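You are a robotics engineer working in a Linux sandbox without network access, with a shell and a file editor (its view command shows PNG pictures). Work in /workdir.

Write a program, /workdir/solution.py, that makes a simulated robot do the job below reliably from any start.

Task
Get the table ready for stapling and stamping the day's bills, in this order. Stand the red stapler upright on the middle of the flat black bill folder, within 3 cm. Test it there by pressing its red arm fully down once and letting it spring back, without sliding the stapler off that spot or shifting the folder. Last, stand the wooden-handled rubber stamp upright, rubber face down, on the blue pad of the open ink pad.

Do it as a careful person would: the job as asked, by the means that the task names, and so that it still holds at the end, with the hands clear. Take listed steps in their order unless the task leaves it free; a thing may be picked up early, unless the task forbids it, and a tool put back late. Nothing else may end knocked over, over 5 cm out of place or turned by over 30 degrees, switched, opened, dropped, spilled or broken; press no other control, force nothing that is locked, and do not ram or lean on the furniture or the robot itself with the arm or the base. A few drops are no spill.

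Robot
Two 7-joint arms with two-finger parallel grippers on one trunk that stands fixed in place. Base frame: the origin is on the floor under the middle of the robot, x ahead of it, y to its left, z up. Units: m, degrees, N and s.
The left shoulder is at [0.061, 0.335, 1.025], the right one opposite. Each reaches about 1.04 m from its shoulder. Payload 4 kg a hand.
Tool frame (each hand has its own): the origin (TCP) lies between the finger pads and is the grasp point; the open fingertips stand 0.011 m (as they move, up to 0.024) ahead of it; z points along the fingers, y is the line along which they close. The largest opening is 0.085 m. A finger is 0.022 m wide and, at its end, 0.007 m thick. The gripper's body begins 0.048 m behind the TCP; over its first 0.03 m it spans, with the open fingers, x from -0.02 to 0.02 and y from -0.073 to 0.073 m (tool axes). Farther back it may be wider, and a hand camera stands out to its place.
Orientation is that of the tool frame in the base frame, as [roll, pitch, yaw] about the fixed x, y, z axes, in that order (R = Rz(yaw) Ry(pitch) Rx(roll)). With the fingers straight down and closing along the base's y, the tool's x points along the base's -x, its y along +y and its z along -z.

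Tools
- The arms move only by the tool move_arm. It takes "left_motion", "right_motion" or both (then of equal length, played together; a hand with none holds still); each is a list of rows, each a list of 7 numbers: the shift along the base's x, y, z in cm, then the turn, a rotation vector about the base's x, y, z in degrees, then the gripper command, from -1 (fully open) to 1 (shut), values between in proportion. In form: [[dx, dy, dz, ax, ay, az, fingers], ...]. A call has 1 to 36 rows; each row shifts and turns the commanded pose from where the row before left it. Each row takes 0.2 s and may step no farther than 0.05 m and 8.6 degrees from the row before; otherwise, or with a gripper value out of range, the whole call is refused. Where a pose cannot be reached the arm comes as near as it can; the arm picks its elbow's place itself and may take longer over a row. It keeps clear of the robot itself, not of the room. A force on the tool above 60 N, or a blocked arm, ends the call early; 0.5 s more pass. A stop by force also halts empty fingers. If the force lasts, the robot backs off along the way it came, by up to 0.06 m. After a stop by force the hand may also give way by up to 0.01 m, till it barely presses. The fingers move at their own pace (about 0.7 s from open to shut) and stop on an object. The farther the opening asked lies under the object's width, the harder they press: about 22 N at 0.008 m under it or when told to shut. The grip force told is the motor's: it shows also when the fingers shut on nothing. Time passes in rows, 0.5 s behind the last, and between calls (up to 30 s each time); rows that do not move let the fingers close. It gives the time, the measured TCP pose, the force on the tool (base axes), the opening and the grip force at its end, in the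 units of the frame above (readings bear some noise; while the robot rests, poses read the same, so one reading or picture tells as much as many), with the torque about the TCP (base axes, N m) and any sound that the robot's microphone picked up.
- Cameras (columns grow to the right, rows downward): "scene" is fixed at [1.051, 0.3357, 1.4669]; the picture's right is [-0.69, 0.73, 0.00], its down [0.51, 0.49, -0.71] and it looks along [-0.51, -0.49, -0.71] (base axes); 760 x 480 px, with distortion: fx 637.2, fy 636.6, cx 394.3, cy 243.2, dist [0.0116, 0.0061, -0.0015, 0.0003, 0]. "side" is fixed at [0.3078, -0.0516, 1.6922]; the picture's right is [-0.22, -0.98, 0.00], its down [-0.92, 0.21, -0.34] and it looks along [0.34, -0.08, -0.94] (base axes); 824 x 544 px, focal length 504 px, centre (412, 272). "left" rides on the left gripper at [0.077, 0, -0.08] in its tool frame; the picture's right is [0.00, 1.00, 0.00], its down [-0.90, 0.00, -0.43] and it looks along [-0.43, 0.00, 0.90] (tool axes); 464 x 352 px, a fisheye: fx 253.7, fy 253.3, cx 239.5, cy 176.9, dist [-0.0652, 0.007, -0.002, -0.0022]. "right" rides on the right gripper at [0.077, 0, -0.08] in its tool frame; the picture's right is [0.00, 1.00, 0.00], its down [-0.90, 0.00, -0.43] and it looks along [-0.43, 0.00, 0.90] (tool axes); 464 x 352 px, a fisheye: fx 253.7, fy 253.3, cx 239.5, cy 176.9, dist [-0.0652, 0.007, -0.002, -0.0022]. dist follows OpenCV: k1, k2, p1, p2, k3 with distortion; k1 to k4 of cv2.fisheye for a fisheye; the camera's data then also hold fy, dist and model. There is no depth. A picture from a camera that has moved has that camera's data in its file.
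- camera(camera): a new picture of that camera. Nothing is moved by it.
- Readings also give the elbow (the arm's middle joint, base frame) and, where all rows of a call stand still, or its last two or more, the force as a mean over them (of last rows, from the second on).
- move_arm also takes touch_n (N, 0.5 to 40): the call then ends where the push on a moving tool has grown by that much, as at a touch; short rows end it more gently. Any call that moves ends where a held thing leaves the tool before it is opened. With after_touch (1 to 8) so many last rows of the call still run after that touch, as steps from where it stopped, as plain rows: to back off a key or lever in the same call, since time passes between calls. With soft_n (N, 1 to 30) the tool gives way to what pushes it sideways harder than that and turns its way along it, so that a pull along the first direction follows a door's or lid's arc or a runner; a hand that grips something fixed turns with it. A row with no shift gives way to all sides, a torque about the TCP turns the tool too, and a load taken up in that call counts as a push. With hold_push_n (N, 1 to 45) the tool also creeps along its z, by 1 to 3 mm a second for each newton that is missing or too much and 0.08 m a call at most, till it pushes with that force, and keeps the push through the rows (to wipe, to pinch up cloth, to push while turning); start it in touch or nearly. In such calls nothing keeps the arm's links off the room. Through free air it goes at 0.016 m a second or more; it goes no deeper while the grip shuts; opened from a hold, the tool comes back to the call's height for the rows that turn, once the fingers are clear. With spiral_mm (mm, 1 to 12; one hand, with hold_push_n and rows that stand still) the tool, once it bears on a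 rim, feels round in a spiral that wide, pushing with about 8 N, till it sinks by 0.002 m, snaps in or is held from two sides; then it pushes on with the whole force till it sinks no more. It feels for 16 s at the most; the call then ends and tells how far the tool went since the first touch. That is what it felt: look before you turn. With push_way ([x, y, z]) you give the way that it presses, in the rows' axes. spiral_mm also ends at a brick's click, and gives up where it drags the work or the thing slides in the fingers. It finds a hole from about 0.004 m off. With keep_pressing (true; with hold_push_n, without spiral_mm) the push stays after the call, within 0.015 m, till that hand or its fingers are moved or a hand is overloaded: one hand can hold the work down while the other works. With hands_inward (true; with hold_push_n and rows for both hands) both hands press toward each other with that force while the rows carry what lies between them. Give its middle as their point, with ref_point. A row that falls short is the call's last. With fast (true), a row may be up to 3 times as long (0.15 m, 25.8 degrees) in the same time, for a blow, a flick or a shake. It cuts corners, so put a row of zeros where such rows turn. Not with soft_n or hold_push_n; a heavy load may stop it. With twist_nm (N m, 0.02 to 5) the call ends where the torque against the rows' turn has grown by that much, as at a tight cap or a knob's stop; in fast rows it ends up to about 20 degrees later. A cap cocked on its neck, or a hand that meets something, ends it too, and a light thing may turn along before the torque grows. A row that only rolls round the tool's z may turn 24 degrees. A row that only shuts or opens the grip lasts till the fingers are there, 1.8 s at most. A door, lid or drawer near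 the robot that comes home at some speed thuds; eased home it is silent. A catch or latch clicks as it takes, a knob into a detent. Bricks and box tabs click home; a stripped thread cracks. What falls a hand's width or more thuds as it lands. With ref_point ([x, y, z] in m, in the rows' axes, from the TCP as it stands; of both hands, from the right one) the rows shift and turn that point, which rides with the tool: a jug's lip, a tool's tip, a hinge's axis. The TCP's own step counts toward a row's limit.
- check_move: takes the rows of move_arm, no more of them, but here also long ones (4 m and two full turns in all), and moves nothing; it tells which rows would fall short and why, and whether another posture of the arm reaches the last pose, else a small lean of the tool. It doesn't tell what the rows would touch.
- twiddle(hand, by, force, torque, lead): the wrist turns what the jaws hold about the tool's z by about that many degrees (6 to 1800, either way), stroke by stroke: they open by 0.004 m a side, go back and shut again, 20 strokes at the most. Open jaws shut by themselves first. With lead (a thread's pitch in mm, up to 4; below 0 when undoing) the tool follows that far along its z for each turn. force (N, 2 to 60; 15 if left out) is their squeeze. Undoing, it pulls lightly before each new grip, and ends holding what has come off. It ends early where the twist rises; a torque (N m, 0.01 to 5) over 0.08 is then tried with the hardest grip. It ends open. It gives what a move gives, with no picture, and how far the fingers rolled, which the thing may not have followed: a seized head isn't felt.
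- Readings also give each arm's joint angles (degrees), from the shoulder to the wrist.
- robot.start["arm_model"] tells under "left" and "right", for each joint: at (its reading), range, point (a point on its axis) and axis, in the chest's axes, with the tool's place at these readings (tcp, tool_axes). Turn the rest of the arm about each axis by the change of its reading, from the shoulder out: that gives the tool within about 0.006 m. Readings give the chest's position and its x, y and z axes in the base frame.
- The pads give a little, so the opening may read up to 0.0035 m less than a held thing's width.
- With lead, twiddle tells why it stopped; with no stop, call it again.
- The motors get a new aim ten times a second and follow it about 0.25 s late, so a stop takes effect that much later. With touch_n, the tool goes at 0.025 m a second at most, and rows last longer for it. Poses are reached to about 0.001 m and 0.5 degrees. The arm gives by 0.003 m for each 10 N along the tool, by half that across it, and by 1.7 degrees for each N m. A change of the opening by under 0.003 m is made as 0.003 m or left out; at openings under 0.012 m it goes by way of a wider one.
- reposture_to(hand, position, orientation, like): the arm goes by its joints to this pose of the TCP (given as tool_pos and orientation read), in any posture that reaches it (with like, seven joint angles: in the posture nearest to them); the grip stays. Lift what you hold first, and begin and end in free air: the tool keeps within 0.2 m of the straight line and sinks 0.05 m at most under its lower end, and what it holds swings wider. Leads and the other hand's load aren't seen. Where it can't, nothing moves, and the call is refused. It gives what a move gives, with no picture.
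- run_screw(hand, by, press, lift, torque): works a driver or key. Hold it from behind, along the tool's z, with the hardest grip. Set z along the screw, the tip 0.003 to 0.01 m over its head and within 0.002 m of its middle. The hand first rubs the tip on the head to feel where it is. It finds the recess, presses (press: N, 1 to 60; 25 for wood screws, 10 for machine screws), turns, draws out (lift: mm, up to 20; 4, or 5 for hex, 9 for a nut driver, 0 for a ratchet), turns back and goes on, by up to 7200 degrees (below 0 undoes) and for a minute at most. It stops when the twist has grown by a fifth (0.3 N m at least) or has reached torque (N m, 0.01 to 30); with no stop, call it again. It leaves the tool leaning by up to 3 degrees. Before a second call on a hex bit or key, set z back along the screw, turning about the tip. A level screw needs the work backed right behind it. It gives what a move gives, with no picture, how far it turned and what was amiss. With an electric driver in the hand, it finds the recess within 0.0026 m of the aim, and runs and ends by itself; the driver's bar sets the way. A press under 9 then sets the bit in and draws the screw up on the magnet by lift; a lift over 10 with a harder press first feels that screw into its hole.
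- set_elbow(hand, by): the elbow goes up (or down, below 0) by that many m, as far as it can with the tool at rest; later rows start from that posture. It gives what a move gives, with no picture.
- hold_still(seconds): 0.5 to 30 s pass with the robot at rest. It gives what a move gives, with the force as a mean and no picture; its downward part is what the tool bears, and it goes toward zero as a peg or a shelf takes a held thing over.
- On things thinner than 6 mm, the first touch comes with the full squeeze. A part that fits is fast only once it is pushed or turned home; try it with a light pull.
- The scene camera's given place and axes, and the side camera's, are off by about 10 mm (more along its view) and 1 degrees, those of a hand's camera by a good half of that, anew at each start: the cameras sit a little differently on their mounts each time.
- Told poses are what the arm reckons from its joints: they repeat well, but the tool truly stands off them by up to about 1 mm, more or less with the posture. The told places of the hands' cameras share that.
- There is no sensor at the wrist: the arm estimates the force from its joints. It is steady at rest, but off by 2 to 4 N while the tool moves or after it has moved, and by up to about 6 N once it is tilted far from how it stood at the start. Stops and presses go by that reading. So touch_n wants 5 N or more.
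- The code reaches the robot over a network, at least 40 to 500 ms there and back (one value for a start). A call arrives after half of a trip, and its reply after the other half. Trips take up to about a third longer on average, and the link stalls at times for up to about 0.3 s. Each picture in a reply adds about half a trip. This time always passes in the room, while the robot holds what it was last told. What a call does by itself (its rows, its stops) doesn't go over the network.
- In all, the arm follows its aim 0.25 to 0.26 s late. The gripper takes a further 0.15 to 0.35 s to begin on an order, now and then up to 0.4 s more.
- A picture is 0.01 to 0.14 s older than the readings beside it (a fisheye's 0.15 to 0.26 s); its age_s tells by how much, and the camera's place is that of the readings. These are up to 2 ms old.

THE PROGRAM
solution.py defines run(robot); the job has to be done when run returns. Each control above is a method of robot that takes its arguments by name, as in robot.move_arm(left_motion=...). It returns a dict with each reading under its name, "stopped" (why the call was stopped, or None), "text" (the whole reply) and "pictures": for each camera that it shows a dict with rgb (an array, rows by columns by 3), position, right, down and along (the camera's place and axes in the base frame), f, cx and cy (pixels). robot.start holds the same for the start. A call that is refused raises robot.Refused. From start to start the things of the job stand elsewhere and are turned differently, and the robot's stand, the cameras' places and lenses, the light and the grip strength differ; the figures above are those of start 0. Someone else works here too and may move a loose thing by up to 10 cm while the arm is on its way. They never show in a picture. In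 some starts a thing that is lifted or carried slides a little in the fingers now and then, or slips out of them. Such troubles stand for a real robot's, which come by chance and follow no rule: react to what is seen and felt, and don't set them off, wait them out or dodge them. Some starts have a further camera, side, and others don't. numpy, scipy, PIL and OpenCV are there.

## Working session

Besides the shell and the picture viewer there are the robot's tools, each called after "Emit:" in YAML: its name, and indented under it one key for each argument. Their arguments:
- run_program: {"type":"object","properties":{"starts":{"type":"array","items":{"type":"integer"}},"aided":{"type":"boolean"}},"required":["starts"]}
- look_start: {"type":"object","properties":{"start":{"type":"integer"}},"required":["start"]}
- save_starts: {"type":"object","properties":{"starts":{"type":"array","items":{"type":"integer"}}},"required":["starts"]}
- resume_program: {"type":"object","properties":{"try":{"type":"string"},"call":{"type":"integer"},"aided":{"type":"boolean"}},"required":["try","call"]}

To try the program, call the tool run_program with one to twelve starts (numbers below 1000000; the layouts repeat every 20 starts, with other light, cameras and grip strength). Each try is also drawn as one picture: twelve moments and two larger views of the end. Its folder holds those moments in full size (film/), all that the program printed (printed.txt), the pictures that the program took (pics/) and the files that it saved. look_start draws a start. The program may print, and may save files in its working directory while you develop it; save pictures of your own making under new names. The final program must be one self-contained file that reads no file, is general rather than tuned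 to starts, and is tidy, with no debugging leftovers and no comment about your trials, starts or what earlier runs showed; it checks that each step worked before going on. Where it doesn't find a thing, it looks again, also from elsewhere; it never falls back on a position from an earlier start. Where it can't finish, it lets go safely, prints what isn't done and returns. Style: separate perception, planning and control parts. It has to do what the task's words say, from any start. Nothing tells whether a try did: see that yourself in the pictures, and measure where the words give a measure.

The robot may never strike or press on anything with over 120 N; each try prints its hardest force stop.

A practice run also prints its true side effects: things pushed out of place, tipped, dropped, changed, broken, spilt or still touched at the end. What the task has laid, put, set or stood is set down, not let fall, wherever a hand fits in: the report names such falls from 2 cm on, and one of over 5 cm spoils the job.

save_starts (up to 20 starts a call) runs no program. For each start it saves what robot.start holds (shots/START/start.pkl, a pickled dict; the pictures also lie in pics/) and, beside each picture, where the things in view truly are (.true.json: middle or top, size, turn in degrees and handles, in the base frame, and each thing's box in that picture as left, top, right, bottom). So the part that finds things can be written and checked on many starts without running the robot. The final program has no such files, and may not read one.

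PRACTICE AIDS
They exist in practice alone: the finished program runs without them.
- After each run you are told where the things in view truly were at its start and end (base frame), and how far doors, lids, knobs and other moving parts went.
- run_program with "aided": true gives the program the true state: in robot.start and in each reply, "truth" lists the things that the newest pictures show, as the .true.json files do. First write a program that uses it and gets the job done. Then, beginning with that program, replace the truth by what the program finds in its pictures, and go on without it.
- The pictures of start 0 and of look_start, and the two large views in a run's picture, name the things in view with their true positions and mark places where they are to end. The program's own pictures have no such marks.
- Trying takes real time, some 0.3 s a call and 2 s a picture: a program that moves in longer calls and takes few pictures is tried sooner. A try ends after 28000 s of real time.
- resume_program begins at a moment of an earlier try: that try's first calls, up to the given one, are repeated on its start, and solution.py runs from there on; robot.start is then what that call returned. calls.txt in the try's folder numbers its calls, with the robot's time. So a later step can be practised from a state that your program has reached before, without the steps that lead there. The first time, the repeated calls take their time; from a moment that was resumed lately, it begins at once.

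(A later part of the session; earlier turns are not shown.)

Emit:
run_program:
  starts: [206,209,210,212,213,215,216,217,218,221,226,234]

```text
start 206: the program ran to its end; ended at 211 s after 96 calls; force stops 0; side effects: none; picture: runs/032_start206/film.png
truly, at the start (base frame, m): stapler middle [0.67, 0.09, 0.766], turned -45.0 degrees; bill folder middle [0.596, -0.201, 0.756], turned 50.0 degrees; stapler arm middle [0.671, 0.089, 0.791], turned to -0.0 degrees (shut 0.0, open 9.0); rubber stamp middle [0.655, -0.008, 0.789], turned -85.0 degrees; ink pad top [0.863, 0.066, 0.764], turned -135.0 degrees; napkin dispenser middle [0.811, -0.158, 0.817], turned -149.0 degrees; small potted tree middle [0.924, -0.214, 0.892], turned -135.0 degrees
truly, at the end (base frame, m): stapler middle [0.597, -0.201, 0.778], turned -39.0 degrees; bill folder middle [0.598, -0.203, 0.756], turned 50.0 degrees; stapler arm middle [0.598, -0.201, 0.803], turned to -0.0 degrees (shut 0.0, open 9.0); rubber stamp middle [0.864, 0.067, 0.803], turned -128.0 degrees; ink pad top [0.863, 0.066, 0.764], turned -135.0 degrees
truly, parts that move: stapler arm turns from 0 (shut) to 9 (open) degrees: -0 at the start, -0 to 9 on the way, -0 at the end
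The job is done.

start 209: the program ran to its end; ended at 191 s after 89 calls; force stops 0; side effects: none; picture: runs/032_start209/film.png
truly, at the start (base frame, m): stapler middle [0.55, -0.063, 0.766], turned -90.0 degrees; bill folder middle [0.306, -0.223, 0.756], turned 173.0 degrees; stapler arm middle [0.55, -0.065, 0.791], turned to -0.0 degrees (shut 0.0, open 9.0); rubber stamp middle [0.549, -0.189, 0.789], turned 71.0 degrees; ink pad top [0.747, -0.187, 0.764], turned 73.0 degrees; napkin dispenser middle [0.475, -0.338, 0.817], turned 166.0 degrees; small potted tree middle [0.515, -0.458, 0.892], turned 180.0 degrees; ink pad middle [0.712, -0.176, 0.758], turned 73.0 degrees
truly, at the end (base frame, m): stapler middle [0.307, -0.225, 0.778], turned -97.0 degrees; bill folder middle [0.306, -0.224, 0.756], turned 173.0 degrees; stapler arm middle [0.306, -0.226, 0.803], turned to -0.0 degrees (shut 0.0, open 9.0); rubber stamp middle [0.744, -0.185, 0.803], turned 69.0 degrees; ink pad top [0.747, -0.187, 0.764], turned 73.0 degrees; small potted tree middle [0.515, -0.458, 0.892], turned 180.0 degrees; napkin dispenser middle [0.475, -0.338, 0.817], turned 166.0 degrees
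truly, parts that move: stapler arm turns from 0 (shut) to 9 (open) degrees: -0 at the start, -0 to 9 on the way, -0 at the end
The job is done.

start 210: the program ran to its end; ended at 158 s after 89 calls; force stops 0; side effects: none; picture: runs/032_start210/film.png
truly, at the start (base frame, m): stapler middle [0.594, 0.04, 0.766], turned -90.0 degrees; bill folder middle [0.369, -0.05, 0.756], turned -176.0 degrees; stapler arm middle [0.594, 0.038, 0.791], turned to -0.0 degrees (shut 0.0, open 9.0); rubber stamp middle [0.766, -0.023, 0.789], turned -36.0 degrees; ink pad top [0.714, -0.114, 0.764], turned 180.0 degrees; small potted tree middle [0.559, -0.355, 0.892], turned 180.0 degrees; napkin dispenser middle [0.519, -0.235, 0.817], turned 166.0 degrees; ink pad middle [0.714, -0.15, 0.758], turned 180.0 degrees
truly, at the end (base frame, m): stapler middle [0.37, -0.049, 0.778], turned -87.0 degrees; bill folder middle [0.37, -0.052, 0.756], turned -176.0 degrees; stapler arm middle [0.37, -0.05, 0.803], turned to -0.0 degrees (shut 0.0, open 9.0); rubber stamp middle [0.714, -0.115, 0.803], turned -2.0 degrees; ink pad top [0.714, -0.114, 0.764], turned 180.0 degrees; small potted tree middle [0.559, -0.355, 0.892], turned 180.0 degrees; napkin dispenser middle [0.519, -0.235, 0.817], turned 166.0 degrees
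truly, parts that move: stapler arm turns from 0 (shut) to 9 (open) degrees: -0 at the start, -0 to 9 on the way, -0 at the end
The job is done.

start 212: the program ran to its end; ended at 173 s after 93 calls; force stops 0; side effects: none; picture: runs/032_start212/film.png
truly, at the start (base frame, m): stapler middle [0.607, 0.04, 0.766], turned -90.0 degrees; bill folder middle [0.382, -0.05, 0.756], turned -176.0 degrees; stapler arm middle [0.607, 0.038, 0.791], turned to -0.0 degrees (shut 0.0, open 9.0); rubber stamp middle [0.687, -0.033, 0.789], turned -33.0 degrees; ink pad top [0.726, -0.212, 0.764], turned 86.0 degrees; napkin dispenser middle [0.532, -0.235, 0.817], turned 166.0 degrees; small potted tree middle [0.572, -0.355, 0.892], turned 180.0 degrees; ink pad middle [0.69, -0.209, 0.758], turned 86.0 degrees
truly, at the end (base frame, m): stapler middle [0.383, -0.048, 0.778], turned -87.0 degrees; bill folder middle [0.383, -0.051, 0.756], turned -176.0 degrees; stapler arm middle [0.383, -0.049, 0.803], turned to -0.0 degrees (shut 0.0, open 9.0); rubber stamp middle [0.727, -0.21, 0.803], turned -93.0 degrees; ink pad top [0.726, -0.212, 0.764], turned 86.0 degrees; small potted tree middle [0.572, -0.355, 0.892], turned 180.0 degrees; napkin dispenser middle [0.532, -0.235, 0.817], turned 166.0 degrees
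truly, parts that move: stapler arm turns from 0 (shut) to 9 (open) degrees: -0 at the start, -0 to 9 on the way, -0 at the end
The job is done.

start 213: the program ran to its end; ended at 179 s after 88 calls; force stops 0; side effects: none; picture: runs/032_start213/film.png
truly, at the start (base frame, m): stapler middle [0.6, 0.066, 0.766], turned -90.0 degrees; bill folder middle [0.375, -0.024, 0.756], turned -176.0 degrees; stapler arm middle [0.6, 0.064, 0.791], turned to -0.0 degrees (shut 0.0, open 9.0); rubber stamp middle [0.614, -0.074, 0.789], turned -147.0 degrees; ink pad top [0.72, -0.088, 0.764], turned 180.0 degrees; small potted tree middle [0.565, -0.329, 0.892], turned 180.0 degrees; napkin dispenser middle [0.525, -0.209, 0.817], turned 166.0 degrees; ink pad middle [0.72, -0.124, 0.758], turned 180.0 degrees
truly, at the end (base frame, m): stapler middle [0.377, -0.026, 0.778], turned -86.0 degrees; bill folder middle [0.375, -0.024, 0.756], turned -176.0 degrees; stapler arm middle [0.377, -0.028, 0.803], turned to -0.0 degrees (shut 0.0, open 9.0); rubber stamp middle [0.721, -0.087, 0.803], turned -180.0 degrees; ink pad top [0.72, -0.088, 0.764], turned 180.0 degrees; small potted tree middle [0.565, -0.329, 0.892], turned 180.0 degrees; napkin dispenser middle [0.525, -0.209, 0.817], turned 166.0 degrees
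truly, parts that move: stapler arm turns from 0 (shut) to 9 (open) degrees: -0 at the start, -0 to 9 on the way, -0 at the end
The job is done.

start 215: the program ran to its end; ended at 199 s after 108 calls; force stops 0; side effects: none; picture: runs/032_start215/film.png
truly, at the start (base frame, m): stapler middle [0.6, 0.067, 0.766], turned -90.0 degrees; bill folder middle [0.375, -0.023, 0.756], turned -176.0 degrees; stapler arm middle [0.6, 0.066, 0.791], turned to -0.0 degrees (shut 0.0, open 9.0); rubber stamp middle [0.824, -0.026, 0.789], turned -90.0 degrees; ink pad top [0.72, -0.087, 0.764], turned 180.0 degrees; napkin dispenser middle [0.525, -0.208, 0.817], turned 166.0 degrees; small potted tree middle [0.565, -0.328, 0.892], turned -180.0 degrees; ink pad middle [0.72, -0.123, 0.758], turned 180.0 degrees
truly, at the end (base frame, m): stapler middle [0.374, -0.021, 0.778], turned -116.0 degrees; bill folder middle [0.375, -0.024, 0.756], turned -176.0 degrees; stapler arm middle [0.373, -0.022, 0.803], turned to -0.0 degrees (shut 0.0, open 9.0); rubber stamp middle [0.72, -0.086, 0.803], turned -177.0 degrees; ink pad top [0.72, -0.087, 0.764], turned 180.0 degrees; small potted tree middle [0.565, -0.328, 0.892], turned -180.0 degrees; napkin dispenser middle [0.525, -0.208, 0.817], turned 166.0 degrees
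truly, parts that move: stapler arm turns from 0 (shut) to 9 (open) degrees: -0 at the start, -0 to 9 on the way, -0 at the end
Setback: the stapler is not between the fingers.
The job is done.

start 216: the program ran to its end; ended at 162 s after 91 calls; force stops 0; side effects: none; picture: runs/032_start216/film.png
truly, at the start (base frame, m): stapler middle [0.689, 0.04, 0.766], turned -90.0 degrees; bill folder middle [0.464, -0.05, 0.756], turned -176.0 degrees; stapler arm middle [0.689, 0.038, 0.791], turned to -0.0 degrees (shut 0.0, open 9.0); rubber stamp middle [0.808, -0.038, 0.789], turned 174.0 degrees; ink pad top [0.809, -0.114, 0.764], turned 180.0 degrees; napkin dispenser middle [0.614, -0.235, 0.817], turned 166.0 degrees; small potted tree middle [0.654, -0.355, 0.892], turned 180.0 degrees; ink pad middle [0.809, -0.15, 0.758], turned 180.0 degrees
truly, at the end (base frame, m): stapler middle [0.465, -0.049, 0.778], turned -86.0 degrees; bill folder middle [0.465, -0.051, 0.756], turned -176.0 degrees; stapler arm middle [0.465, -0.05, 0.803], turned to -0.0 degrees (shut 0.0, open 9.0); rubber stamp middle [0.808, -0.115, 0.803], turned 177.0 degrees; ink pad top [0.809, -0.114, 0.764], turned 180.0 degrees; small potted tree middle [0.654, -0.355, 0.892], turned 180.0 degrees; napkin dispenser middle [0.614, -0.235, 0.817], turned 166.0 degrees
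truly, parts that move: stapler arm turns from 0 (shut) to 9 (open) degrees: -0 at the start, -0 to 9 on the way, -0 at the end
The job is done.

start 217: the program ran to its end; ended at 148 s after 89 calls; force stops 0; side effects: none; picture: runs/032_start217/film.png
truly, at the start (base frame, m): stapler middle [0.55, 0.038, 0.766], turned -90.0 degrees; bill folder middle [0.325, -0.052, 0.756], turned -176.0 degrees; stapler arm middle [0.55, 0.037, 0.791], turned to -0.0 degrees (shut 0.0, open 9.0); rubber stamp middle [0.657, -0.003, 0.789], turned 4.0 degrees; ink pad top [0.651, -0.157, 0.764], turned 153.0 degrees; napkin dispenser middle [0.475, -0.237, 0.817], turned 166.0 degrees; small potted tree middle [0.515, -0.357, 0.892], turned -180.0 degrees; ink pad middle [0.635, -0.189, 0.758], turned 153.0 degrees
truly, at the end (base frame, m): stapler middle [0.328, -0.053, 0.778], turned -86.0 degrees; bill folder middle [0.326, -0.053, 0.756], turned -176.0 degrees; stapler arm middle [0.328, -0.054, 0.803], turned to -0.0 degrees (shut 0.0, open 9.0); rubber stamp middle [0.652, -0.157, 0.803], turned -27.0 degrees; ink pad top [0.651, -0.157, 0.764], turned 153.0 degrees; small potted tree middle [0.515, -0.357, 0.892], turned -180.0 degrees; napkin dispenser middle [0.475, -0.237, 0.817], turned 166.0 degrees
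truly, parts that move: stapler arm turns from 0 (shut) to 9 (open) degrees: -0 at the start, -0 to 9 on the way, -0 at the end
The job is done.

start 218: the program ran to its end; ended at 196 s after 89 calls; force stops 0; side effects: none; picture: runs/032_start218/film.png
truly, at the start (base frame, m): stapler middle [0.637, 0.04, 0.766], turned -90.0 degrees; bill folder middle [0.412, -0.05, 0.756], turned -176.0 degrees; stapler arm middle [0.637, 0.038, 0.791], turned to -0.0 degrees (shut 0.0, open 9.0); rubber stamp middle [0.635, -0.081, 0.789], turned -135.0 degrees; ink pad top [0.77, -0.117, 0.764], turned 2.0 degrees; napkin dispenser middle [0.562, -0.235, 0.817], turned 166.0 degrees; small potted tree middle [0.602, -0.355, 0.892], turned 180.0 degrees; ink pad middle [0.769, -0.081, 0.758], turned 2.0 degrees
truly, at the end (base frame, m): stapler middle [0.413, -0.049, 0.778], turned -86.0 degrees; bill folder middle [0.413, -0.051, 0.756], turned -176.0 degrees; stapler arm middle [0.413, -0.05, 0.803], turned to -0.0 degrees (shut 0.0, open 9.0); rubber stamp middle [0.77, -0.117, 0.803], turned -169.0 degrees; ink pad top [0.77, -0.117, 0.764], turned 2.0 degrees; small potted tree middle [0.602, -0.355, 0.892], turned 180.0 degrees; napkin dispenser middle [0.562, -0.235, 0.817], turned 166.0 degrees
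truly, parts that move: stapler arm turns from 0 (shut) to 9 (open) degrees: -0 at the start, -0 to 9 on the way, -0 at the end
The job is done.

start 221: the program ran to its end; ended at 196 s after 109 calls; force stops 0; side effects: none; picture: runs/032_start221/film.png
truly, at the start (base frame, m): stapler middle [0.684, 0.093, 0.766], turned -45.0 degrees; bill folder middle [0.589, -0.129, 0.756], turned -131.0 degrees; stapler arm middle [0.685, 0.092, 0.791], turned to -0.0 degrees (shut 0.0, open 9.0); rubber stamp middle [0.704, -0.022, 0.789], turned -92.0 degrees; ink pad top [0.892, 0.053, 0.764], turned 144.0 degrees; napkin dispenser middle [0.826, -0.154, 0.817], turned -149.0 degrees; small potted tree middle [0.939, -0.211, 0.892], turned -135.0 degrees
truly, at the end (base frame, m): stapler middle [0.589, -0.13, 0.778], turned -41.0 degrees; bill folder middle [0.591, -0.131, 0.756], turned -131.0 degrees; stapler arm middle [0.591, -0.131, 0.803], turned to -0.0 degrees (shut 0.0, open 9.0); rubber stamp middle [0.891, 0.052, 0.803], turned -37.0 degrees; ink pad top [0.892, 0.053, 0.764], turned 144.0 degrees
truly, parts that move: stapler arm turns from 0 (shut) to 9 (open) degrees: -0 at the start, -0 to 9 on the way, -0 at the end
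Setback: the stapler is not between the fingers.
The job is done.

start 226: the program ran to its end; ended at 251 s after 114 calls; force stops 0; side effects: none; picture: runs/032_start226/film.png
truly, at the start (base frame, m): stapler middle [0.67, 0.09, 0.766], turned -45.0 degrees; bill folder middle [0.596, -0.201, 0.756], turned 50.0 degrees; stapler arm middle [0.671, 0.089, 0.791], turned to -0.0 degrees (shut 0.0, open 9.0); rubber stamp middle [0.655, -0.008, 0.789], turned -85.0 degrees; ink pad top [0.863, 0.066, 0.764], turned -135.0 degrees; napkin dispenser middle [0.811, -0.158, 0.817], turned -149.0 degrees
truly, at the end (base frame, m): stapler middle [0.597, -0.201, 0.778], turned -55.0 degrees; bill folder middle [0.597, -0.202, 0.756], turned 50.0 degrees; stapler arm middle [0.598, -0.203, 0.803], turned to -0.0 degrees (shut 0.0, open 9.0); rubber stamp middle [0.862, 0.068, 0.803], turned -131.0 degrees; ink pad top [0.863, 0.066, 0.764], turned -135.0 degrees
truly, parts that move: stapler arm turns from 0 (shut) to 9 (open) degrees: -0 at the start, -0 to 9 on the way, -0 at the end
Setback: the stapler is not between the fingers.
The job is done.

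start 234: the program ran to its end; ended at 157 s after 93 calls; force stops 0; side effects: none; picture: runs/032_start234/film.png
truly, at the start (base frame, m): stapler middle [0.794, 0.09, 0.766], turned -90.0 degrees; bill folder middle [0.569, 0.0, 0.756], turned -176.0 degrees; stapler arm middle [0.794, 0.088, 0.791], turned to -0.0 degrees (shut 0.0, open 9.0); rubber stamp middle [0.863, 0.036, 0.789], turned 179.0 degrees; ink pad top [0.896, -0.088, 0.764], turned 166.0 degrees; napkin dispenser middle [0.719, -0.185, 0.817], turned 166.0 degrees; small potted tree middle [0.759, -0.305, 0.892], turned 180.0 degrees
truly, at the end (base frame, m): stapler middle [0.57, -0.003, 0.778], turned -86.0 degrees; bill folder middle [0.57, -0.001, 0.756], turned -176.0 degrees; stapler arm middle [0.57, -0.004, 0.803], turned to -0.0 degrees (shut 0.0, open 9.0); rubber stamp middle [0.892, -0.083, 0.803], turned 166.0 degrees; ink pad top [0.896, -0.088, 0.764], turned 166.0 degrees
truly, parts that move: stapler arm turns from 0 (shut) to 9 (open) degrees: -0 at the start, -0 to 9 on the way, -0 at the end
The job is done.
```

View /workdir/runs/032_start226/film.png

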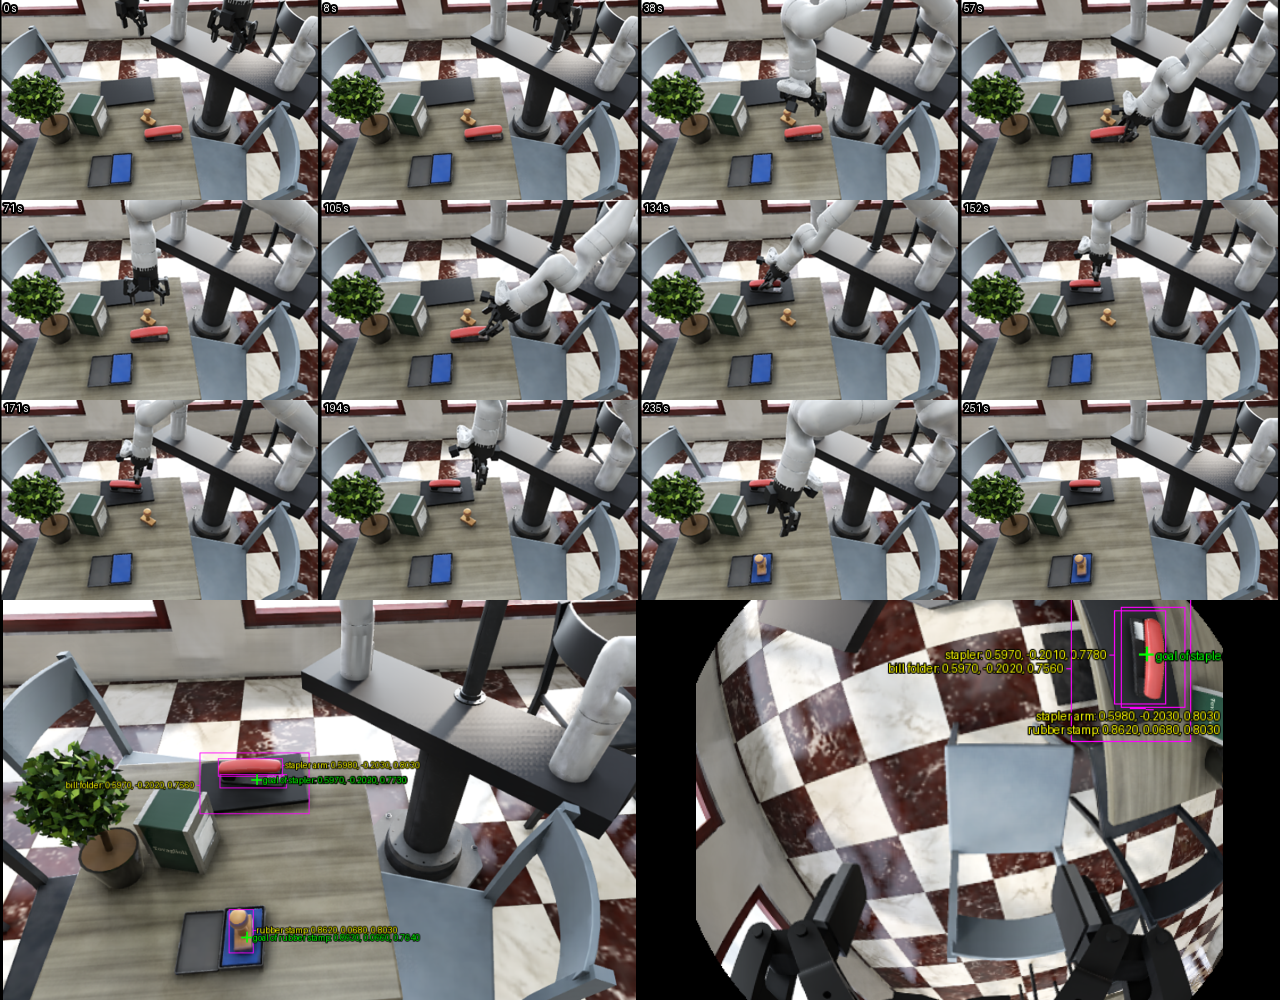

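View /workdir/runs/032_start221/film.png

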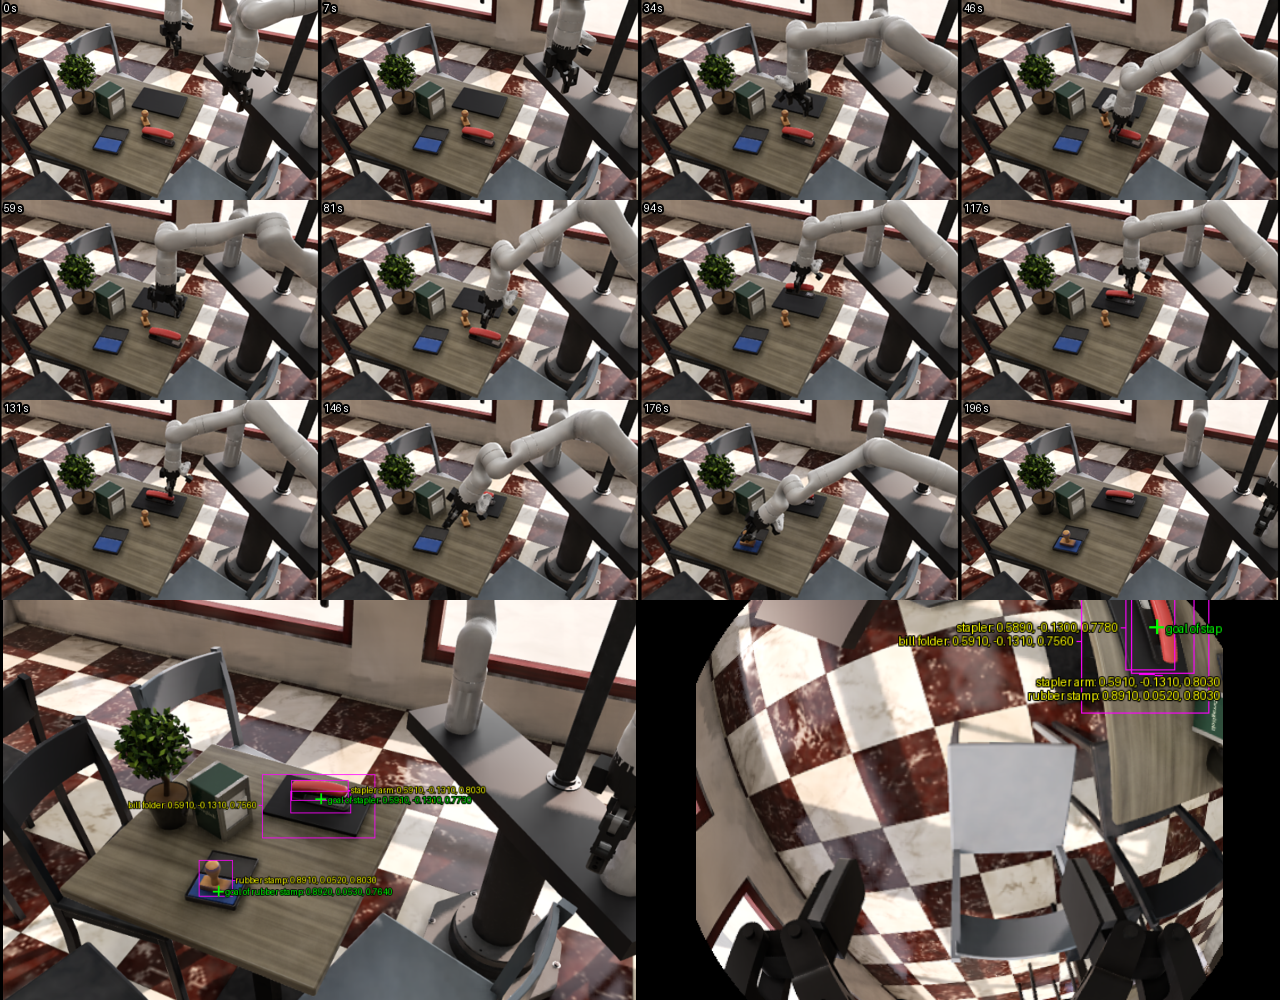

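View /workdir/runs/032_start215/film.png

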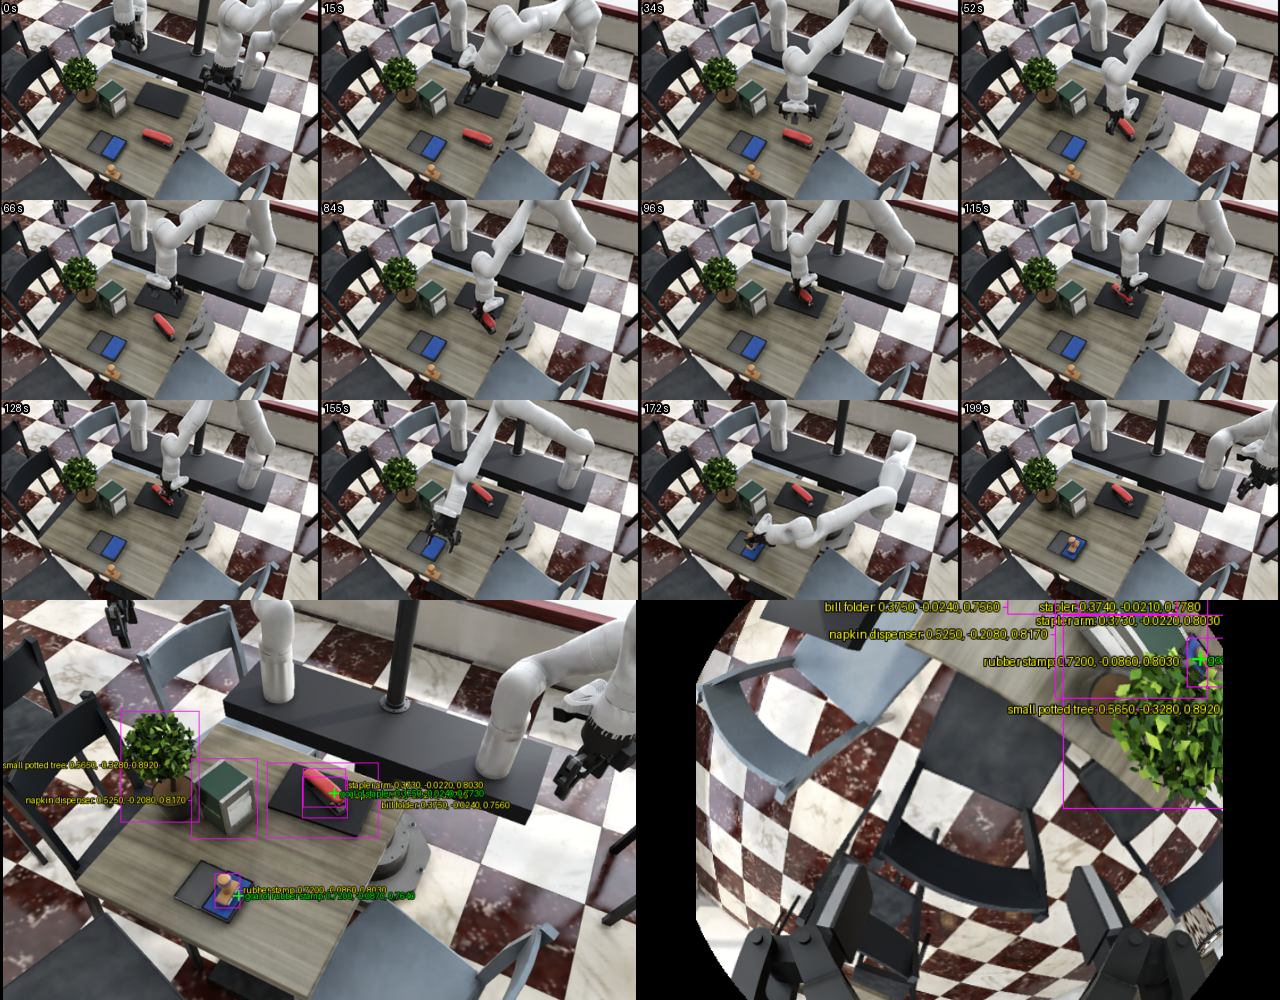

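```bash
cd /workdir && cmp solution.py runs/032_start234/solution.py && echo same && grep -nE "open\(|pickle|imread|imwrite|np\.load|truth|debug|TODO" solution.py; grep -n "print(" solution.py
```

```text
same
1808:            print(f"Setback: {setback}.")
1821:        print("Not done: " + "; ".join(name for name, _ in steps) + "." if steps else "The job is done.")
```

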